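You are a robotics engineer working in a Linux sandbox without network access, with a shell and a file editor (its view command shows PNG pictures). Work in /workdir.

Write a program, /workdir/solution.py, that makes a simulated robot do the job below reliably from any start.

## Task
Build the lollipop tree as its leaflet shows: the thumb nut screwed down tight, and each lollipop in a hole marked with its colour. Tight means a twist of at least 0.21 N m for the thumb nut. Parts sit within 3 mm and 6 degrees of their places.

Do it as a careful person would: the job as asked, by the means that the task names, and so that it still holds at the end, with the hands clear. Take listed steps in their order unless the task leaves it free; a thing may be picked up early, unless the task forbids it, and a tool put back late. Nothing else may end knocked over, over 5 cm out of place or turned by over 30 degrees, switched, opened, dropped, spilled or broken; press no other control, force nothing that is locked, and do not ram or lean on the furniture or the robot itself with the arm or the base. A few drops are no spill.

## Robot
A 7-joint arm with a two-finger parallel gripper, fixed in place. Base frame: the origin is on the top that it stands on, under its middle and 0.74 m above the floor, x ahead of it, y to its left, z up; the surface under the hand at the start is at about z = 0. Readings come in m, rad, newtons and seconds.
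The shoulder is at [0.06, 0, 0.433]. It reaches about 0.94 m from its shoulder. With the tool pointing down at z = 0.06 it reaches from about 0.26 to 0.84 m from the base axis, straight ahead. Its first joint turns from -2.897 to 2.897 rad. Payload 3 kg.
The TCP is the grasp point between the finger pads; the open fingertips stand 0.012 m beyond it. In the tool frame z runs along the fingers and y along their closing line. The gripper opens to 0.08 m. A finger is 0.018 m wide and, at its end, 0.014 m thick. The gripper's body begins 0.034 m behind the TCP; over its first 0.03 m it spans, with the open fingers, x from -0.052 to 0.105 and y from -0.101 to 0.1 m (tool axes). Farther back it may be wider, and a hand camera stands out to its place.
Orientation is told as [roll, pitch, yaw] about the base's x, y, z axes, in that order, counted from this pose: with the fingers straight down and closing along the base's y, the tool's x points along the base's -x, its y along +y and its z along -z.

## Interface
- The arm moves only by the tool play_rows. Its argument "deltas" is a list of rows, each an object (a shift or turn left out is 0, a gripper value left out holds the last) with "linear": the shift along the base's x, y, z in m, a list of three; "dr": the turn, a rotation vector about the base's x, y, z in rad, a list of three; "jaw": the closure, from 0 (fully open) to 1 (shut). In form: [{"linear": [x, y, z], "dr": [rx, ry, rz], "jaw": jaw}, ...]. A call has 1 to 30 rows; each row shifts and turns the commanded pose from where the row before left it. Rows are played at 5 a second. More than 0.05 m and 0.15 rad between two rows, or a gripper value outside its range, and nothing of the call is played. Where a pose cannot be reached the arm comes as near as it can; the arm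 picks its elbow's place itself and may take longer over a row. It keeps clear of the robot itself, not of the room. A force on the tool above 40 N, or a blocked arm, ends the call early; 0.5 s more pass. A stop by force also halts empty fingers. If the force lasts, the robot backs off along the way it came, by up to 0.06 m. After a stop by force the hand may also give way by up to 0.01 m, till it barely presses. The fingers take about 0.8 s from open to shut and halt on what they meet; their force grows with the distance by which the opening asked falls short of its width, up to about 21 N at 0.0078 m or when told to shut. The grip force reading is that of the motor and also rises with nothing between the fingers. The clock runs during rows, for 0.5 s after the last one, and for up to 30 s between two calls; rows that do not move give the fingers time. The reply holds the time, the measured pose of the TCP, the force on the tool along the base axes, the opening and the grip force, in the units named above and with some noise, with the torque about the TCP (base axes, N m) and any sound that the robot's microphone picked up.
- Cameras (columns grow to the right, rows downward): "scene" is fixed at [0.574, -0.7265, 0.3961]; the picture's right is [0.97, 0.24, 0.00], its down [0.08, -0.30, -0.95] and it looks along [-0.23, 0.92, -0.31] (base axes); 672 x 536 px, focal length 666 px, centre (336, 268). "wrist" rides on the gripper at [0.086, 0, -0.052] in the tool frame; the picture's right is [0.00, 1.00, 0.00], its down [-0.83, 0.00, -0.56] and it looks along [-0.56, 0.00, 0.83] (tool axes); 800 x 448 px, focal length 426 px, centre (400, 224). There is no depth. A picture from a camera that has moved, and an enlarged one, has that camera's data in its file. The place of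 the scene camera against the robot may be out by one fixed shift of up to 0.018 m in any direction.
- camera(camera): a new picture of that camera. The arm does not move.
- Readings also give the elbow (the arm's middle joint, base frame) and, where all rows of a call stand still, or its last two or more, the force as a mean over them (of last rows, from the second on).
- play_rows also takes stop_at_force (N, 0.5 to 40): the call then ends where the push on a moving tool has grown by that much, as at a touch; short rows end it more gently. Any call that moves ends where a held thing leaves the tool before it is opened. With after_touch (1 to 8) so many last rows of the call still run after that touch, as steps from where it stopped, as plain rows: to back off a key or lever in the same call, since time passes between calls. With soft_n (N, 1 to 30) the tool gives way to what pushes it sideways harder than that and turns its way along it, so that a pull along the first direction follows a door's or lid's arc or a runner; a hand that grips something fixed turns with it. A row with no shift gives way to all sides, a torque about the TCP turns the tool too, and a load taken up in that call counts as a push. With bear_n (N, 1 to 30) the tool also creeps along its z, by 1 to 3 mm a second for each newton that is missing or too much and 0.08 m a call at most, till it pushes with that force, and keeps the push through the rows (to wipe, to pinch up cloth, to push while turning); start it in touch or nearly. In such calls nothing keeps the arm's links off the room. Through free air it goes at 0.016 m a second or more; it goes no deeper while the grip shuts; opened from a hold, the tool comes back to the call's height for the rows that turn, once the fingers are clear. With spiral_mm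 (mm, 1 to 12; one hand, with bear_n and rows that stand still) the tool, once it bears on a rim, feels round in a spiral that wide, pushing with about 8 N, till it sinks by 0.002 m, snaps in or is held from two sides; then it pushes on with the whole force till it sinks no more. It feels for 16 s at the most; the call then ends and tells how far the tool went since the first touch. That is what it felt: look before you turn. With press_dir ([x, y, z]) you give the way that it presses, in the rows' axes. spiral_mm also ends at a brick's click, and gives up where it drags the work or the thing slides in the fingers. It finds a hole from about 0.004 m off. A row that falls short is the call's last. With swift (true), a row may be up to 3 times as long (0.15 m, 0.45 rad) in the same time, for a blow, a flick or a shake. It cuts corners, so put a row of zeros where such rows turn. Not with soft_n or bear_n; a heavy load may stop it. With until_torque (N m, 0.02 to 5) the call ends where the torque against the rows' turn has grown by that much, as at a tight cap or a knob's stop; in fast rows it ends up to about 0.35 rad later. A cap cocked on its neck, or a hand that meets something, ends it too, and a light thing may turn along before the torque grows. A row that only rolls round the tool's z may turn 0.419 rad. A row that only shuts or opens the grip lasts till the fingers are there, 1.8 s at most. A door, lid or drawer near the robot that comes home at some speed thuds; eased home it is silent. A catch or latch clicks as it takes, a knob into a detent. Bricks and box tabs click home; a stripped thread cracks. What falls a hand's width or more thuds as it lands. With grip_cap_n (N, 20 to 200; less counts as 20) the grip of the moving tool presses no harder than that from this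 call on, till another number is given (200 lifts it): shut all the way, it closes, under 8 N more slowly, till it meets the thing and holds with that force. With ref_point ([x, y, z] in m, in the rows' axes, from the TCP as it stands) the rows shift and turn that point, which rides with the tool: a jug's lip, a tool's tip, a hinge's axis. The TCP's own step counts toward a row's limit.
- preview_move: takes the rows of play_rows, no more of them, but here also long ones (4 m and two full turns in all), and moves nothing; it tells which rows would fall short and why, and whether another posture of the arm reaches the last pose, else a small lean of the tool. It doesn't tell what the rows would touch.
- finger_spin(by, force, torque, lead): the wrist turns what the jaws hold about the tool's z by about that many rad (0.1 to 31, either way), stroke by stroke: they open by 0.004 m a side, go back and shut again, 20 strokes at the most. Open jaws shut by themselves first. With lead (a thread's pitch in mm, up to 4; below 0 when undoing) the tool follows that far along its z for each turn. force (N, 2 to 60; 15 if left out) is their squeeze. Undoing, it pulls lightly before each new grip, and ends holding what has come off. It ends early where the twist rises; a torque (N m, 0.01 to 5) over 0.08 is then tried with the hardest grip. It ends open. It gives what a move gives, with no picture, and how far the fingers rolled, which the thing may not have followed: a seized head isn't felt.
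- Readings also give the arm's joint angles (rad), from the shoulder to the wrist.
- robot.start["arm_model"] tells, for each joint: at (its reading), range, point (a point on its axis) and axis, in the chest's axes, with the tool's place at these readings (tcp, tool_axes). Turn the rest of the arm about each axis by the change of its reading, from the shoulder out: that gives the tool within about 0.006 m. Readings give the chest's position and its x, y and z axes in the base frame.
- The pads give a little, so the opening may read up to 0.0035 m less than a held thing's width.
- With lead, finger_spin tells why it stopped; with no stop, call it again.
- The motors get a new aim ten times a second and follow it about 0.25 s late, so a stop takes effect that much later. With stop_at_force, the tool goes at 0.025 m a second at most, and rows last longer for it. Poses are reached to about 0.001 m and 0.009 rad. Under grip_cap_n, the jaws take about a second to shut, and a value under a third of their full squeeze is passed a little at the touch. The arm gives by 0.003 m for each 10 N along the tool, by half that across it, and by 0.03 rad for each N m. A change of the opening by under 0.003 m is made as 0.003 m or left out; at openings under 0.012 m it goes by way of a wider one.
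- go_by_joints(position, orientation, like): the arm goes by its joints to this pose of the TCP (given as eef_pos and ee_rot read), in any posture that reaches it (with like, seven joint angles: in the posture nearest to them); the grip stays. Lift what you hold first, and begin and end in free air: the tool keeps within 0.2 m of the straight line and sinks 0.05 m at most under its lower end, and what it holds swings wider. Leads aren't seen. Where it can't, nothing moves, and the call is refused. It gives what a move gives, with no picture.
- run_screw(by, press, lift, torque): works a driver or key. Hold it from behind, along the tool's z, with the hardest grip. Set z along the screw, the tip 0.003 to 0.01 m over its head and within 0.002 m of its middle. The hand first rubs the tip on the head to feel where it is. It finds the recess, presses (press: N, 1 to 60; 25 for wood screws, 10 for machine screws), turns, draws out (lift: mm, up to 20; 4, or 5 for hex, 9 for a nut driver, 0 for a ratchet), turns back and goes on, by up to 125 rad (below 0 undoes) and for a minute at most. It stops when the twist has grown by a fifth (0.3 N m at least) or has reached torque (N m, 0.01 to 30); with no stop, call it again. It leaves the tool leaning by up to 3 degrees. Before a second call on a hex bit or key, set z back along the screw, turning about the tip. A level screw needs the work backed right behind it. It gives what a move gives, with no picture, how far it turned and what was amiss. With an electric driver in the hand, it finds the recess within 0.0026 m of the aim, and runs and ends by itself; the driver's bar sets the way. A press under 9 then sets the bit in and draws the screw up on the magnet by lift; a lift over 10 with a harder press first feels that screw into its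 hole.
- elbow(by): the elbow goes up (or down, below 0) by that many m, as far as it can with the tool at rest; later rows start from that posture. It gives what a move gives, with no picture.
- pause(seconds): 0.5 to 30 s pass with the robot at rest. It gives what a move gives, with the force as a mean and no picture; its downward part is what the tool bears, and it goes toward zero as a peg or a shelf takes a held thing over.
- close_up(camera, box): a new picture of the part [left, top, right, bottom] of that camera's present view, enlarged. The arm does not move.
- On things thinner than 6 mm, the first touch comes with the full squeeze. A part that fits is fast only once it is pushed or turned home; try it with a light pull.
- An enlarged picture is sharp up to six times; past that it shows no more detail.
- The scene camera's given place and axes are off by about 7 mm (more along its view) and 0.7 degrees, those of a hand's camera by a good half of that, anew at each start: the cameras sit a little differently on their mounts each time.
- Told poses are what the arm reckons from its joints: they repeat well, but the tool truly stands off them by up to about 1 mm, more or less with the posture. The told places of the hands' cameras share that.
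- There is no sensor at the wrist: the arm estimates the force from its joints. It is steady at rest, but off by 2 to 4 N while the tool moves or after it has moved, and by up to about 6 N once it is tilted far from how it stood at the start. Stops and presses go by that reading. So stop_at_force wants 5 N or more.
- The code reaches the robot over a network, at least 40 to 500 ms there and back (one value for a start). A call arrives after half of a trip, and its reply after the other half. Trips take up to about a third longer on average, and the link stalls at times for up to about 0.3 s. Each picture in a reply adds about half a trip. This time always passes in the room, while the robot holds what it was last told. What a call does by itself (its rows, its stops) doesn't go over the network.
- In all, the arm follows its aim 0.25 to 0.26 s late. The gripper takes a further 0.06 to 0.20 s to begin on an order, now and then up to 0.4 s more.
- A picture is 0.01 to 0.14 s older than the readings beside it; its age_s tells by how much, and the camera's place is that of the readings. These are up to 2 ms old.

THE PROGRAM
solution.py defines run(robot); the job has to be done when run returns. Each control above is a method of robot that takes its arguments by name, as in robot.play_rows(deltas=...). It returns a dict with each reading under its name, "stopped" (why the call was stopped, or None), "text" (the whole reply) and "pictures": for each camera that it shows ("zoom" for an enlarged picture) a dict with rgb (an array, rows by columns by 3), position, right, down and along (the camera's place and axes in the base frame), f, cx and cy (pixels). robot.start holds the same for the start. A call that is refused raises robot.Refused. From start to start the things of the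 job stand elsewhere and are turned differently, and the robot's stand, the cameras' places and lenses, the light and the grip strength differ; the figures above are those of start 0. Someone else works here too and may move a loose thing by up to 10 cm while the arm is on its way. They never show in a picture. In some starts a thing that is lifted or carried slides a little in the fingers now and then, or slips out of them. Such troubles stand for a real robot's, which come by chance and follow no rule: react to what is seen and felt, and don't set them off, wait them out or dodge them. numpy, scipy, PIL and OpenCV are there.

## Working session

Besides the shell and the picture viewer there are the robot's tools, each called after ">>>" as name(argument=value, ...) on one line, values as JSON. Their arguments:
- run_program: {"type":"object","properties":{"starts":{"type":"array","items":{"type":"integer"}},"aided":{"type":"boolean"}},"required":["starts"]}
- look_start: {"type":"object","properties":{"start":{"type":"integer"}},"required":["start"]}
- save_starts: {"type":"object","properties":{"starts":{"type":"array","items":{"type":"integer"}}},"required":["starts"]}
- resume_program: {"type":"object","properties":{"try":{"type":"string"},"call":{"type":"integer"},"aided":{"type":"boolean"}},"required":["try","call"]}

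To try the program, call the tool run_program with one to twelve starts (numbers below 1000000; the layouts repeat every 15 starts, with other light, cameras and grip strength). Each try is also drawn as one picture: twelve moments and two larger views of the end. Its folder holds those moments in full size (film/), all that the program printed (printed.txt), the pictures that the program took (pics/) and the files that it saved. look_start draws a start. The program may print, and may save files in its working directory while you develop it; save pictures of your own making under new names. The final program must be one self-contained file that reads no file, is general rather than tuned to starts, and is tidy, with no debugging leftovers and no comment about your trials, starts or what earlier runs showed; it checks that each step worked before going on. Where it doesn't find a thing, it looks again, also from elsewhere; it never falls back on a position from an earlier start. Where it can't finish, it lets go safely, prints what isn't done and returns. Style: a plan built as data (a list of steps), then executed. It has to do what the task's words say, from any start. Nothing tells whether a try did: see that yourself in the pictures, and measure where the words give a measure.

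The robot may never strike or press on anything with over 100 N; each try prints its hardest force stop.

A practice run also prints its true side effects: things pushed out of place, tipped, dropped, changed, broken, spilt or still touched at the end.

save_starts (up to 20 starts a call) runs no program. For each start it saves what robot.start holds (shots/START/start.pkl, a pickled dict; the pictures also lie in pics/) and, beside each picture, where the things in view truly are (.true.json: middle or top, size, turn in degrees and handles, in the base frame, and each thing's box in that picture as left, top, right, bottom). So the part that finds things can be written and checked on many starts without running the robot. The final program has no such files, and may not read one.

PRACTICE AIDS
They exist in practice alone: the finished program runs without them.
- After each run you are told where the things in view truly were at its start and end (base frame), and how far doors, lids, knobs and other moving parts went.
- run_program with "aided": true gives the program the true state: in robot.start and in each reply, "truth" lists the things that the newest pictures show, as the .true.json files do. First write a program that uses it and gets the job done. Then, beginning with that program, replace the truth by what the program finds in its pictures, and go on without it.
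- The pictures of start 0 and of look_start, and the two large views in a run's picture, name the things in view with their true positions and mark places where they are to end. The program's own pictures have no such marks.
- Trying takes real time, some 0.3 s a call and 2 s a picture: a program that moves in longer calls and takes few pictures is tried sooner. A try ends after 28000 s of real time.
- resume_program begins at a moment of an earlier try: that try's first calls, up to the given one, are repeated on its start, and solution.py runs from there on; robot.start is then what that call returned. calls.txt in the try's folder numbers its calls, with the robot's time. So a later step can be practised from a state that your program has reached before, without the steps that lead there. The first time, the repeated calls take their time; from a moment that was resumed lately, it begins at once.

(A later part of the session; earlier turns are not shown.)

View /workdir/dev/maps.png

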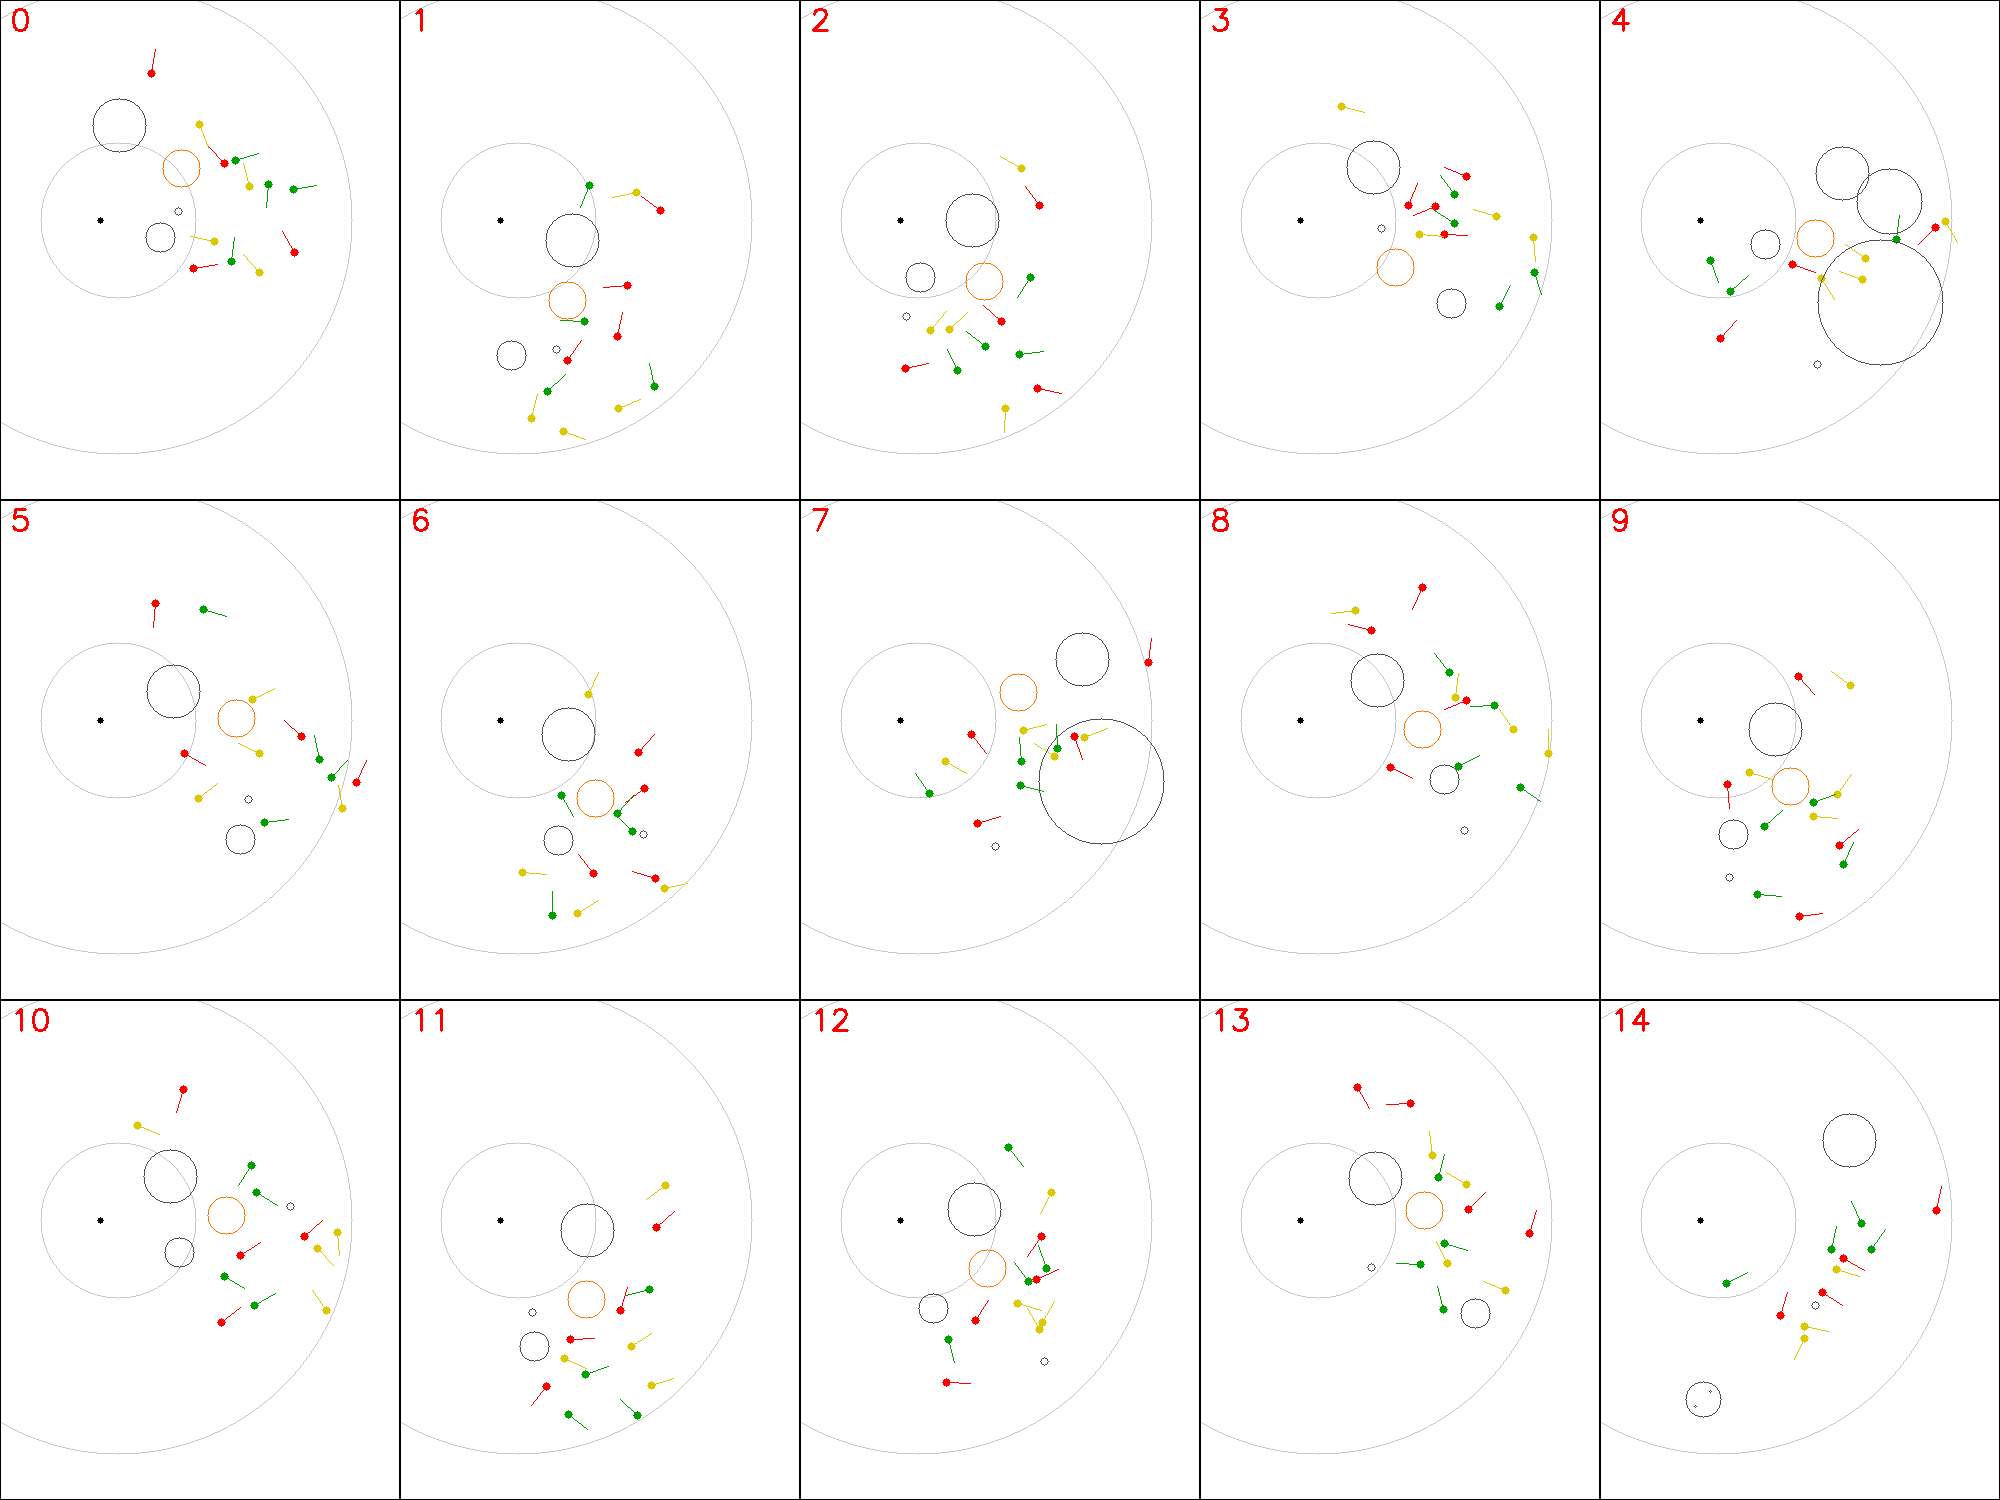

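```bash
cd /workdir; cat > solution.py <<'E'
import numpy as np, time, os, pickle, inspect
from scipy.spatial.transform import Rotation as Rot
R0=np.diag([-1.,1,-1])
def pose(r): return np.array(r['eef_pos']), Rot.from_euler('xyz',r['ee_rot']).as_matrix()@R0
def run(robot):
    print(os.getcwd(), os.cpu_count(), [a for a in dir(robot) if not a.startswith('_')])
    st={'r':robot.start}
    def show(n,r,t):
        print('---',n,'%.2fs'%(time.time()-t),list(r['pictures']) if 'pictures' in r else None); print(r['text'])
    def call(n,**k):
        t=time.time(); r=getattr(robot,n)(**k); show(n,r,t)
        if 'eef_pos' in r: st['r']=r
        return r
    def move(p,R,jaw=None):
        p0,Ra=pose(st['r']); d=np.array(p)-p0; w=Rot.from_matrix(R@Ra.T).as_rotvec()
        n=int(max(np.linalg.norm(d)/.04,np.linalg.norm(w)/.13))+1
        rows=[{'linear':list(d/n),'dr':list(w/n)} for i in range(n)]
        if jaw is not None: rows[0]['jaw']=jaw
        print('want',p)
        return call('play_rows',deltas=rows)
    Rz=lambda a:Rot.from_euler('z',a,degrees=True).as_matrix()
    Ry=lambda a:Rot.from_euler('y',a,degrees=True).as_matrix()
    r=call('close_up',camera='scene',box=[320,90,600,330])
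    print({k:(v if k!='rgb' else v.shape) for k,v in r['pictures']['zoom'].items()}, list(r))
    call('close_up',camera='scene',box=[220,200,360,335])
    call('close_up',camera='scene',box=[120,320,270,410])
    call('close_up',camera='scene',box=[200,380,312,470])
    call('close_up',camera='scene',box=[250,0,410,130])
    move([0.40,0.20,0.33],Rz(45)@R0)
    call('camera',camera='wrist')
    call('close_up',camera='wrist',box=[0,0,400,224])
    call('close_up',camera='wrist',box=[400,0,800,224])
    call('close_up',camera='wrist',box=[0,200,400,424])
    call('close_up',camera='wrist',box=[400,200,800,424])
    move([0.42,-0.1,0.28],R0)
    move([0.42,-0.2,0.12],R0)
    call('close_up',camera='scene',box=[150,0,550,320])
    r=call('preview_move',deltas=[{'linear':[-0.3,0.2,0],'dr':[0,0,0]},{'linear':[0.9,0,0],'dr':[0,0.5,0]}])
    print(list(r))
    move([0.42,-0.2,0.12],Rz(-75)@R0)
    call('close_up',camera='scene',box=[150,0,550,320])
    move([0.42,-0.2,0.12],Rz(15)@R0,1.0)
    call('pause',seconds=1)
    call('close_up',camera='scene',box=[150,0,550,320])
    call('camera',camera='wrist')
    call('go_by_joints',position=[0.4,0,0.3],orientation=[0,0.3,0])
E
```

```text
(no output)
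```

>>> run_program(starts=[0], aided=true)

```text
start 0: the program ran to its end; ended at 17 s after 22 calls; force stops 0; side effects: none; picture: runs/003_start0/film.png
truly, at the start (base frame, m): lollipop tree foot middle [0.272, 0.173, 0.079], turned -45.0 degrees; large tier middle [0.064, 0.315, 0.03], turned -45.0 degrees; small tier middle [0.203, -0.059, 0.025], turned -157.0 degrees; red lollipop middle [0.632, -0.08, 0.008], turned 28.0 degrees; yellow lollipop middle [0.344, 0.286, 0.008], turned -159.0 degrees; red lollipop middle [0.345, -0.156, 0.008], turned -81.0 degrees; yellow lollipop middle [0.51, -0.15, 0.008], turned 44.0 degrees; red lollipop middle [0.394, 0.211, 0.008], turned 43.0 degrees; yellow lollipop middle [0.489, 0.144, 0.008], turned 15.0 degrees; red lollipop middle [0.177, 0.521, 0.008], turned -8.0 degrees; yellow lollipop middle [0.349, -0.064, 0.008], turned 78.0 degrees; green lollipop middle [0.677, 0.106, 0.008], turned -80.0 degrees; green lollipop middle [0.442, -0.105, 0.008], turned -7.0 degrees; green lollipop middle [0.56, 0.087, 0.008], turned 175.0 degrees; green lollipop middle [0.484, 0.208, 0.011], turned -75.0 degrees; thumb nut middle [0.262, 0.029, 0.013], turned 29.0 degrees
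truly, at the end (base frame, m): lollipop tree foot middle [0.272, 0.173, 0.079], turned -45.0 degrees; large tier middle [0.064, 0.315, 0.03], turned -45.0 degrees; small tier middle [0.203, -0.059, 0.025], turned -157.0 degrees; red lollipop middle [0.632, -0.08, 0.008], turned 28.0 degrees; yellow lollipop middle [0.344, 0.286, 0.008], turned -159.0 degrees; red lollipop middle [0.345, -0.156, 0.008], turned -81.0 degrees; yellow lollipop middle [0.51, -0.15, 0.008], turned 44.0 degrees; red lollipop middle [0.394, 0.211, 0.008], turned 43.0 degrees; yellow lollipop middle [0.489, 0.144, 0.008], turned 15.0 degrees; red lollipop middle [0.177, 0.521, 0.008], turned -8.0 degrees; yellow lollipop middle [0.349, -0.064, 0.008], turned 78.0 degrees; green lollipop middle [0.677, 0.106, 0.008], turned -80.0 degrees; green lollipop middle [0.442, -0.105, 0.008], turned -7.0 degrees; green lollipop middle [0.56, 0.087, 0.008], turned 175.0 degrees; green lollipop middle [0.484, 0.208, 0.011], turned -75.0 degrees; thumb nut middle [0.262, 0.029, 0.013], turned 29.0 degrees
, -0.332, 2.592, 0.689, 0.208, -1.012]
elbow: [0.2579, -0.0331, 0.6909]
joints allow a turn about the tool's z of: [3.491, -4.014]
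chest position: [0.0, -0.0001, 0.4331]
chest axes: [[1.0, 0.0, 0.0], [0.0, 1.0, 0.0], [0.0, 0.0, 1.0]]
--- close_up 0.73s ['zoom']
1.68 times; it has an f, cx and cy of its own
--- preview_move 0.58s []
would fall short: row 1, 2 (row 1: joint 4, 6 at its end (1 is at the shoulder); short by 0.159 m and 0.0 rad; no clear posture reaches the last pose from here)
['stopped', 'text', 'would fall short', 'truth', 'pictures']
want [0.42, -0.2, 0.12]
--- play_rows 1.84s []
clock: 9.8
eef_pos: [0.4196, -0.2003, 0.12]
ee_rot: [-0.002, 0.002, -1.309]
ft_force: [-0.4, -0.7, -0.4]
moment: [0.18, -0.1, -0.08]
finger_gap: 0.08
grip_force: 0.0
joint angles: [0.23, 0.478, -0.55, 2.557, 0.97, 0.297, 0.091]
elbow: [0.2718, 0.0051, 0.681]
joints allow a turn about the tool's z of: [2.094, -5.236]
chest position: [0.0, -0.0001, 0.4331]
chest axes: [[1.0, 0.0, 0.0], [0.0, 1.0, 0.0], [0.0, 0.0, 1.0]]
--- close_up 0.72s ['zoom']
1.68 times; it has an f, cx and cy of its own
want [0.42, -0.2, 0.12]
--- play_rows 2.51s []
clock: 13.0
eef_pos: [0.4202, -0.2001, 0.1204]
ee_rot: [0.001, -0.004, 0.269]
ft_force: [-0.7, 0.2, -0.2]
moment: [-0.05, -0.04, 0.01]
finger_gap: 0.0
grip_force: 16.2
joint angles: [-0.108, 0.401, -0.271, 2.602, 0.632, 0.185, -1.25]
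elbow: [0.2531, -0.0428, 0.693]
joints allow a turn about the tool's z of: [3.665, -3.665]
chest position: [0.0, -0.0001, 0.4331]
chest axes: [[1.0, 0.0, 0.0], [0.0, 1.0, 0.0], [0.0, 0.0, 1.0]]
--- pause 1.38s []
clock: 14.6
eef_pos: [0.4201, -0.1999, 0.1203]
ee_rot: [0.003, -0.004, 0.265]
ft_force: [-0.7, 0.2, -0.2]
mean force: [-0.74, 0.2, -0.25]
moment: [-0.05, -0.03, 0.02]
finger_gap: 0.0
grip_force: 16.4
joint angles: [-0.108, 0.401, -0.269, 2.602, 0.635, 0.185, -1.248]
elbow: [0.2531, -0.0428, 0.693]
chest position: [0.0, -0.0001, 0.4331]
chest axes: [[1.0, 0.0, 0.0], [0.0, 1.0, 0.0], [0.0, 0.0, 1.0]]
--- close_up 0.82s ['zoom']
1.68 times; it has an f, cx and cy of its own
--- camera 0.79s ['wrist']
taken
--- go_by_joints 2.58s []
clock: 17.0
eef_pos: [0.4002, -0.0003, 0.3002]
ee_rot: [0.002, 0.302, 0.002]
ft_force: [1.6, -1.0, -1.7]
moment: [0.33, 0.26, -0.02]
finger_gap: 0.0
grip_force: 16.6
joint angles: [-0.613, -0.298, 0.627, 2.667, 0.19, 1.033, -0.161]
elbow: [0.064, 0.0559, 0.7551]
chest position: [0.0, -0.0001, 0.4331]
chest axes: [[1.0, 0.0001, 0.0], [-0.0001, 1.0, 0.0], [0.0, 0.0, 1.0]]
```

```bash
cd /workdir; ls -R runs/003_start0; head -120 runs/003_start0/printed.txt; cat runs/003_start0/calls.txt | cut -c1-150
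```

```text
runs/003_start0:
calls.txt
film
film.png
pics
printed.txt
solution.py

runs/003_start0/film:
00_0s.png
01_0s.png
02_5s.png
03_5s.png
04_5s.png
05_5s.png
06_13s.png
07_13s.png
08_13s.png
09_13s.png
10_17s.png
11_17s.png

runs/003_start0/pics:
000_scene.json
000_scene.png
000_wrist.json
000_wrist.png
001_zoom.json
001_zoom.png
002_zoom.json
002_zoom.png
003_zoom.json
003_zoom.png
004_zoom.json
004_zoom.png
005_zoom.json
005_zoom.png
007_wrist.json
007_wrist.png
008_zoom.json
008_zoom.png
009_zoom.json
009_zoom.png
010_zoom.json
010_zoom.png
011_zoom.json
011_zoom.png
015_zoom.json
015_zoom.png
018_zoom.json
018_zoom.png
022_zoom.json
022_zoom.png
023_wrist.json
023_wrist.png
/workdir/runs/003_start0 2 ['Refused', 'start']
--- close_up 0.95s ['zoom']
2.23 times; it has an f, cx and cy of its own
{'position': array([ 0.574 , -0.7265,  0.3961]), 'right': array([0.9696, 0.2447, 0.    ]), 'down': array([ 0.0767, -0.3041, -0.9496]), 'along': array([-0.2324,  0.9207, -0.3136]), 'f': 1488.6, 'cx': 59.1, 'cy': 397.5, 'age_s': 0.095, 'rgb': (536, 672, 3)} ['stopped', 'text', '2.23 times; it has an f, cx and cy of its own', 'truth', 'pictures']
--- close_up 0.85s ['zoom']
3.97 times; it has an f, cx and cy of its own
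--- close_up 0.77s ['zoom']
4.48 times; it has an f, cx and cy of its own
--- close_up 0.70s ['zoom']
5.96 times; it has an f, cx and cy of its own
--- close_up 0.73s ['zoom']
4.12 times; it has an f, cx and cy of its own
want [0.4, 0.2, 0.33]
--- play_rows 1.87s []
clock: 2.5
eef_pos: [0.4, 0.2001, 0.3302]
ee_rot: [0.0, 0.005, 0.791]
ft_force: [-1.1, -0.7, 0.1]
moment: [-0.09, -0.15, 0.07]
finger_gap: 0.08
grip_force: 0.2
joint angles: [0.752, -0.314, -0.229, 2.688, -0.103, 0.768, -0.182]
elbow: [0.057, -0.0281, 0.7581]
joints allow a turn about the tool's z of: [2.443, -4.189]
chest position: [0.0, -0.0001, 0.4331]
chest axes: [[1.0, 0.0, 0.0], [0.0, 1.0, 0.0], [0.0, 0.0, 1.0]]
--- camera 0.83s ['wrist']
taken
--- close_up 0.78s ['zoom']
2.00 times; it has an f, cx and cy of its own
--- close_up 0.70s ['zoom']
2.00 times; it has an f, cx and cy of its own
--- close_up 0.74s ['zoom']
2.00 times; it has an f, cx and cy of its own
--- close_up 0.77s ['zoom']
2.00 times; it has an f, cx and cy of its own
want [0.42, -0.1, 0.28]
--- play_rows 2.05s []
clock: 5.3
eef_pos: [0.4204, -0.0997, 0.2794]
ee_rot: [-0.002, -0.007, -0.002]
ft_force: [-0.4, -0.4, 0.8]
moment: [0.02, 0.08, 0.06]
finger_gap: 0.08
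grip_force: 0.0
joint angles: [0.248, -0.286, -0.567, 2.794, -0.271, 0.6, -0.077]
elbow: [0.0492, -0.049, 0.7559]
joints allow a turn about the tool's z of: [2.269, -4.189]
chest position: [0.0, -0.0001, 0.4331]
chest axes: [[1.0, -0.0001, 0.0], [0.0001, 1.0, 0.0], [0.0, 0.0, 1.0]]
want [0.42, -0.2, 0.12]
--- play_rows 1.59s []
clock: 6.9
eef_pos: [0.4198, -0.1999, 0.1199]
ee_rot: [0.002, 0.005, -0.007]
ft_force: [-2.3, 1.3, -0.2]
moment: [-0.12, -0.12, 0.04]
finger_gap: 0.08
grip_force: 0.0
joint angles: [-0.033, 0.414, -0.332, 2.592, 0.689, 0.208, -1.012]
elbow: [0.2579, -0.0331, 0.6909]
joints allow a turn about the tool's z of: [3.491, -4.014]
chest position: [0.0, -0.0001, 0.4331]
chest axes: [[1.0, 0.0, 0.0], [0.0, 1.0, 0.0], [0.0, 0.0, 1.0]]
--- close_up 0.73s ['zoom']
1.68 times; it has an f, cx and cy of its own
--- preview_move 0.58s []
would fall short: row 1, 2 (row 1: joint 4, 6 at its end (1 is at the shoulder); short by 0.159 m and 0.0 rad; no clear posture reaches the last pose from here)
['stopped', 'text', 'would fall short', 'truth', 'pictures']
want [0.42, -0.2, 0.12]
--- play_rows 1.84s []
clock: 9.8
eef_pos: [0.4196, -0.2003, 0.12]
ee_rot: [-0.002, 0.002, -1.309]
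ft_force: [-0.4, -0.7, -0.4]
moment: [0.18, -0.1, -0.08]
finger_gap: 0.08
grip_force: 0.0
joint angles: [0.23, 0.478, -0.55, 2.557, 0.97, 0.297, 0.091]
elbow: [0.2718, 0.0051, 0.681]
joints allow a turn about the tool's z of: [2.094, -5.236]
chest position: [0.0, -0.0001, 0.4331]
chest axes: [[1.0, 0.0, 0.0], [0.0, 1.0, 0.0], [0.0, 0.0, 1.0]]
--- close_up 0.72s ['zoom']
1.68 times; it has an f, cx and cy of its own
want [0.42, -0.2, 0.12]
--- play_rows 2.51s []
clock: 13.0
eef_pos: [0.4202, -0.2001, 0.1204]
ee_rot: [0.001, -0.004, 0.269]
ft_force: [-0.7, 0.2, -0.2]
moment: [-0.05, -0.04, 0.01]
finger_gap: 0.0
grip_force: 16.2
joint angles: [-0.108, 0.401, -0.271, 2.602, 0.632, 0.185, -1.25]
elbow: [0.2531, -0.0428, 0.693]
joints allow a turn about the tool's z of: [3.665, -3.665]
chest position: [0.0, -0.0001, 0.4331]
chest axes: [[1.0, 0.0, 0.0], [0.0, 1.0, 0.0], [0.0, 0.0, 1.0]]
--- pause 1.38s []
clock: 14.6
eef_pos: [0.4201, -0.1999, 0.1203]
ee_rot: [0.003, -0.004, 0.265]
ft_force: [-0.7, 0.2, -0.2]
mean force: [-0.74, 0.2, -0.25]
moment: [-0.05, -0.03, 0.02]
finger_gap: 0.0
grip_force: 16.4
joint angles: [-0.108, 0.401, -0.269, 2.602, 0.635, 0.185, -1.248]
elbow: [0.2531, -0.0428, 0.693]
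chest position: [0.0, -0.0001, 0.4331]
chest axes: [[1.0, 0.0, 0.0], [0.0, 1.0, 0.0], [0.0, 0.0, 1.0]]
--- close_up 0.82s ['zoom']
1.68 times; it has an f, cx and cy of its own
--- camera 0.79s ['wrist']
taken
--- go_by_joints 2.58s []
clock: 17.0
eef_pos: [0.4002, -0.0003, 0.3002]
ee_rot: [0.002, 0.302, 0.002]
1 0.1 s close_up
2 0.2 s close_up
3 0.3 s close_up
4 0.4 s close_up
5 0.5 s close_up
6 2.5 s play_rows
7 2.5 s camera
8 2.6 s close_up
9 2.7 s close_up
10 2.8 s close_up
11 2.9 s close_up
12 5.3 s play_rows
13 6.9 s play_rows
14 6.9 s close_up
15 7.0 s preview_move
16 9.8 s play_rows
17 9.8 s close_up
18 13.0 s play_rows
19 14.6 s pause
20 14.7 s close_up
21 14.8 s camera
22 17.0 s go_by_joints
```

View /workdir/runs/003_start0/film.png

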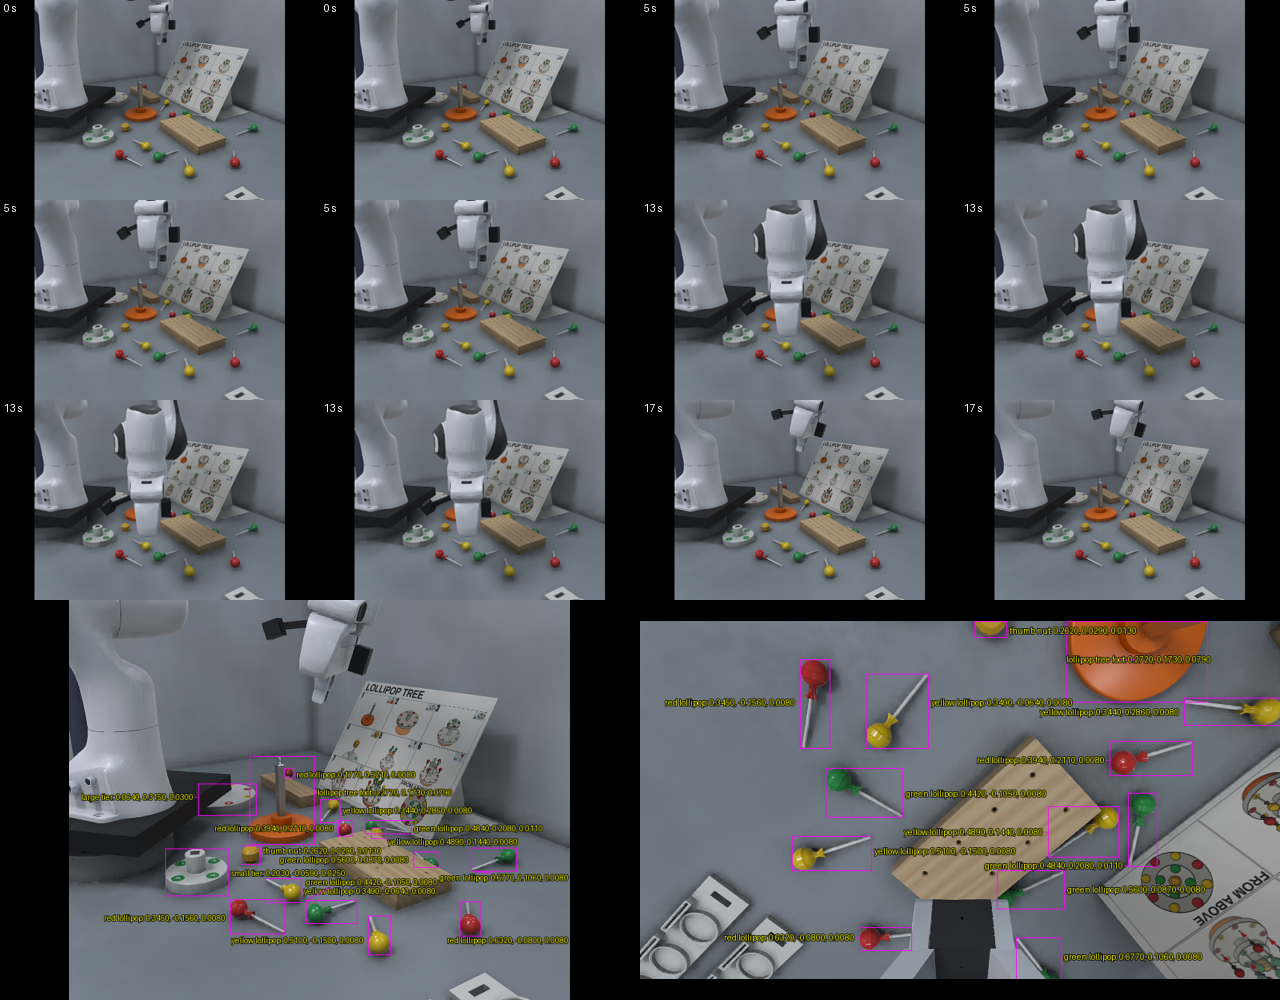

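```bash
cd /workdir; cat > dev/tile.py <<'E'
import sys,cv2,numpy as np,os
out,cols,scale=sys.argv[1],int(sys.argv[2]),float(sys.argv[3])
ims=[]
for f in sys.argv[4:]:
    im=cv2.imread(f); im=cv2.resize(im,None,fx=scale,fy=scale,interpolation=cv2.INTER_AREA)
    cv2.putText(im,os.path.basename(f)[:-4],(4,16),0,.55,(255,0,255),2); ims.append(im)
h=max(i.shape[0] for i in ims); w=max(i.shape[1] for i in ims)
rows=(len(ims)+cols-1)//cols
M=np.zeros((rows*h,cols*w,3),np.uint8)
for k,im in enumerate(ims): M[k//cols*h:k//cols*h+im.shape[0],k%cols*w:k%cols*w+im.shape[1]]=im
cv2.imwrite(out,M)
E
P=runs/003_start0/pics; python3 dev/tile.py dev/t.png 3 1 $P/00[1-5]_zoom.png $P/022_zoom.png;  python3 dev/tile.py dev/t2.png 2 1 $P/008_zoom.png $P/009_zoom.png $P/010_zoom.png $P/011_zoom.png
```

```text
(no output)
```

View /workdir/dev/t.png

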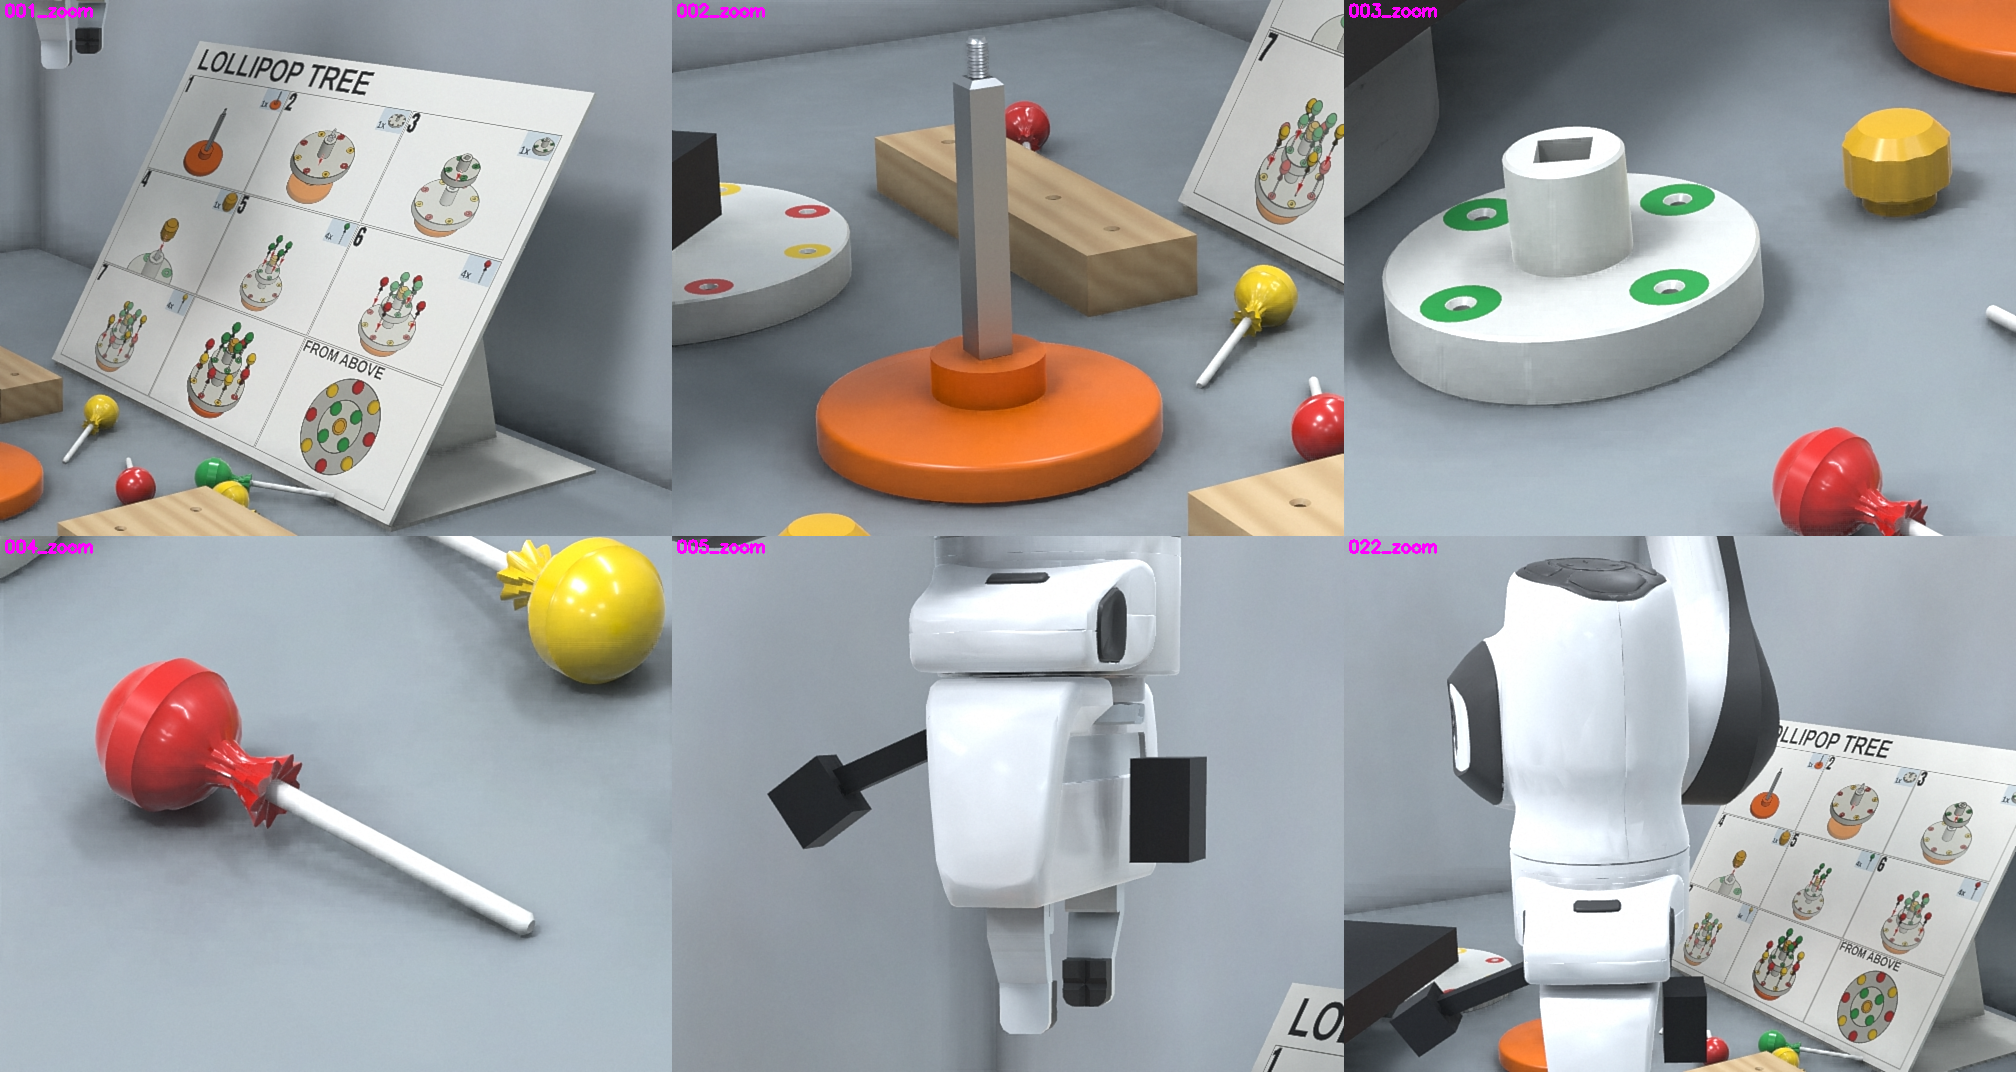

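View /workdir/dev/t2.png

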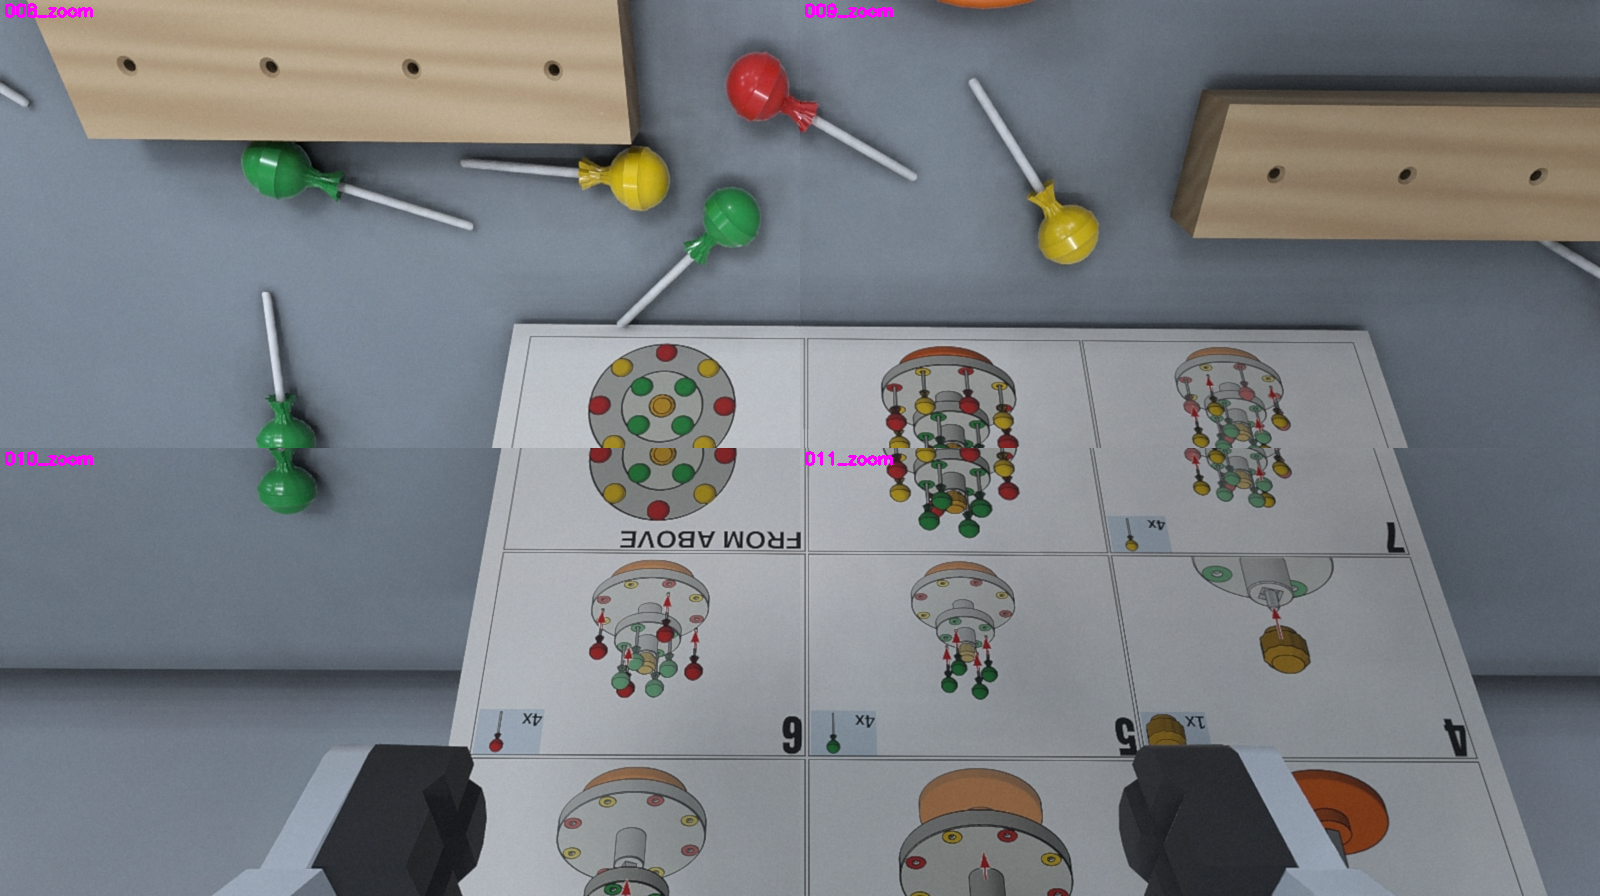

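```bash
cd /workdir; cat > dev/kin0.py <<'E'
import numpy as np,pickle
from scipy.spatial.transform import Rotation as Rot
DH=[(0,.333,0),(0,0,-np.pi/2),(0,.316,np.pi/2),(.0825,0,np.pi/2),(-.0825,.384,-np.pi/2),(0,0,np.pi/2),(.088,0,np.pi/2)]
def fk(r):
    q=np.array(r,float).copy(); q[3]=-q[3]; q[5]=np.pi-q[5]; q[6]+=np.pi/4
    T=np.eye(4);T[:3,3]=[.06,0,.1];out=[]
    for (a,d,al),t in zip(DH,q):
        c,s,ca,sa=np.cos(t),np.sin(t),np.cos(al),np.sin(al)
        T=T@np.array([[c,-s,0,a],[s*ca,c*ca,-sa,-sa*d],[s*sa,c*sa,ca,ca*d],[0,0,0,1]]);out.append(T)
    E=np.eye(4);E[:3,:3]=Rot.from_euler('z',-np.pi/4+np.pi).as_matrix();E[2,3]=.207
    return T@E,out
if __name__=='__main__':
  for s in range(15):
    st=pickle.load(open(f'shots/{s}/start.pkl','rb'))
    m=st['arm_model']
    T,o=fk(m['at'])
    p=st['pictures']['wrist']
    Rt=Rot.from_euler('xyz',st['ee_rot']).as_matrix()@np.diag([-1.,1,-1])
    print(np.round((T[:3,3]-st['eef_pos'])*1000,1),np.round(Rot.from_matrix(T[:3,:3].T@Rt).as_rotvec(),3), np.round(T[:3,:3].T@(p['position']-T[:3,3]),4),np.round(T[:3,:3].T@p['along'],4), np.round(np.array(m['at'])-st['joint angles'],4))
E
python3 dev/kin0.py
```

```text
[-0.1  0.2  0.1] [-0. -0. -0.] [ 0.0862 -0.0008 -0.0508] [-5.617e-01 -3.000e-04  8.273e-01] [-0.0004 -0.0003 -0.0002  0.001   0.0006 -0.0006 -0.0004]
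[-0.  -0.3 -0. ] [-0.    -0.    -0.001] [ 0.0868  0.0013 -0.0506] [-0.563   0.0022  0.8265] [-0.0009 -0.0001 -0.0005 -0.     -0.0004  0.0003 -0.0011]
[-0.1 -0.3  0.1] [-0.001  0.    -0.   ] [ 0.0854  0.0001 -0.0509] [-5.620e-01 -1.000e-04  8.272e-01] [-0.0002 -0.0005  0.0003 -0.0001  0.0001  0.0007 -0.    ]
[-0.1 -0.1  0.2] [-0. -0. -0.] [ 0.0861 -0.0011 -0.0507] [-0.5634 -0.0009  0.8261] [-0.      0.0005  0.0004  0.0009 -0.0002  0.0002  0.0006]
[ 0.2  0.2 -0.1] [-0.     0.001  0.001] [ 0.0868  0.0009 -0.0509] [-5.630e-01 -3.000e-04  8.265e-01] [ 0.0007 -0.0001 -0.0002 -0.0013 -0.0005  0.0003 -0.0005]
[ 0.1 -0.  -0.1] [ 0.001 -0.     0.001] [ 0.087   0.0009 -0.0508] [-0.5613  0.      0.8277] [-0.0003  0.0007 -0.0002 -0.      0.0009  0.0008 -0.0009]
[-0.   0.   0.1] [-0.    -0.    -0.001] [ 0.0856 -0.     -0.0511] [-5.644e-01 -4.000e-04  8.256e-01] [-0.     -0.0006 -0.0001 -0.0004  0.0008  0.0003 -0.0006]
[-0. -0. -0.] [ 0.    -0.001 -0.   ] [ 0.0866 -0.0009 -0.051 ] [-5.626e-01 -2.000e-04  8.268e-01] [ 0.0002 -0.0005 -0.0009 -0.0007 -0.0009 -0.0004  0.0009]
[ 0.  -0.2 -0.1] [-0.    -0.    -0.001] [ 0.0856 -0.0001 -0.0511] [-0.5624 -0.0011  0.8269] [-0.0001 -0.0004 -0.0001  0.0009  0.001   0.0002  0.0011]
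[-0.2  0.1  0.1] [ 0.    -0.    -0.001] [ 0.0871 -0.0002 -0.0509] [-5.626e-01 -7.000e-04  8.267e-01] [0.0004 0.     0.0007 0.0006 0.0001 0.0003 0.0008]
[-0.2 -0.  -0.1] [-0. -0.  0.] [ 0.0865 -0.0009 -0.0507] [-5.630e-01  6.000e-04  8.264e-01] [ 0.0012  0.0004 -0.0004  0.0001  0.0011  0.0003 -0.0006]
[-0.2 -0.1 -0. ] [-0.    -0.    -0.001] [ 0.087  -0.0002 -0.0512] [-0.5625 -0.001   0.8268] [ 0.0002 -0.0001  0.0006  0.0011 -0.0009 -0.0008  0.0006]
[-0.1 -0.1 -0. ] [ 0.    -0.001 -0.   ] [ 0.0871  0.0005 -0.0513] [-5.636e-01  7.000e-04  8.261e-01] [-0.0012 -0.0002 -0.      0.0003 -0.0011  0.     -0.0002]
[ 0.  -0.2  0.1] [ 0.  0. -0.] [ 0.0872 -0.0004 -0.051 ] [-0.5615  0.0017  0.8275] [-0.0007  0.0007  0.0002 -0.0012  0.0004 -0.0006  0.0006]
[0.3 0.1 0.1] [ 0. -0.  0.] [ 0.0858  0.0004 -0.0511] [-0.5622 -0.001   0.827 ] [ 0.0003 -0.0008 -0.0001 -0.0001  0.0005  0.0011  0.0008]
```

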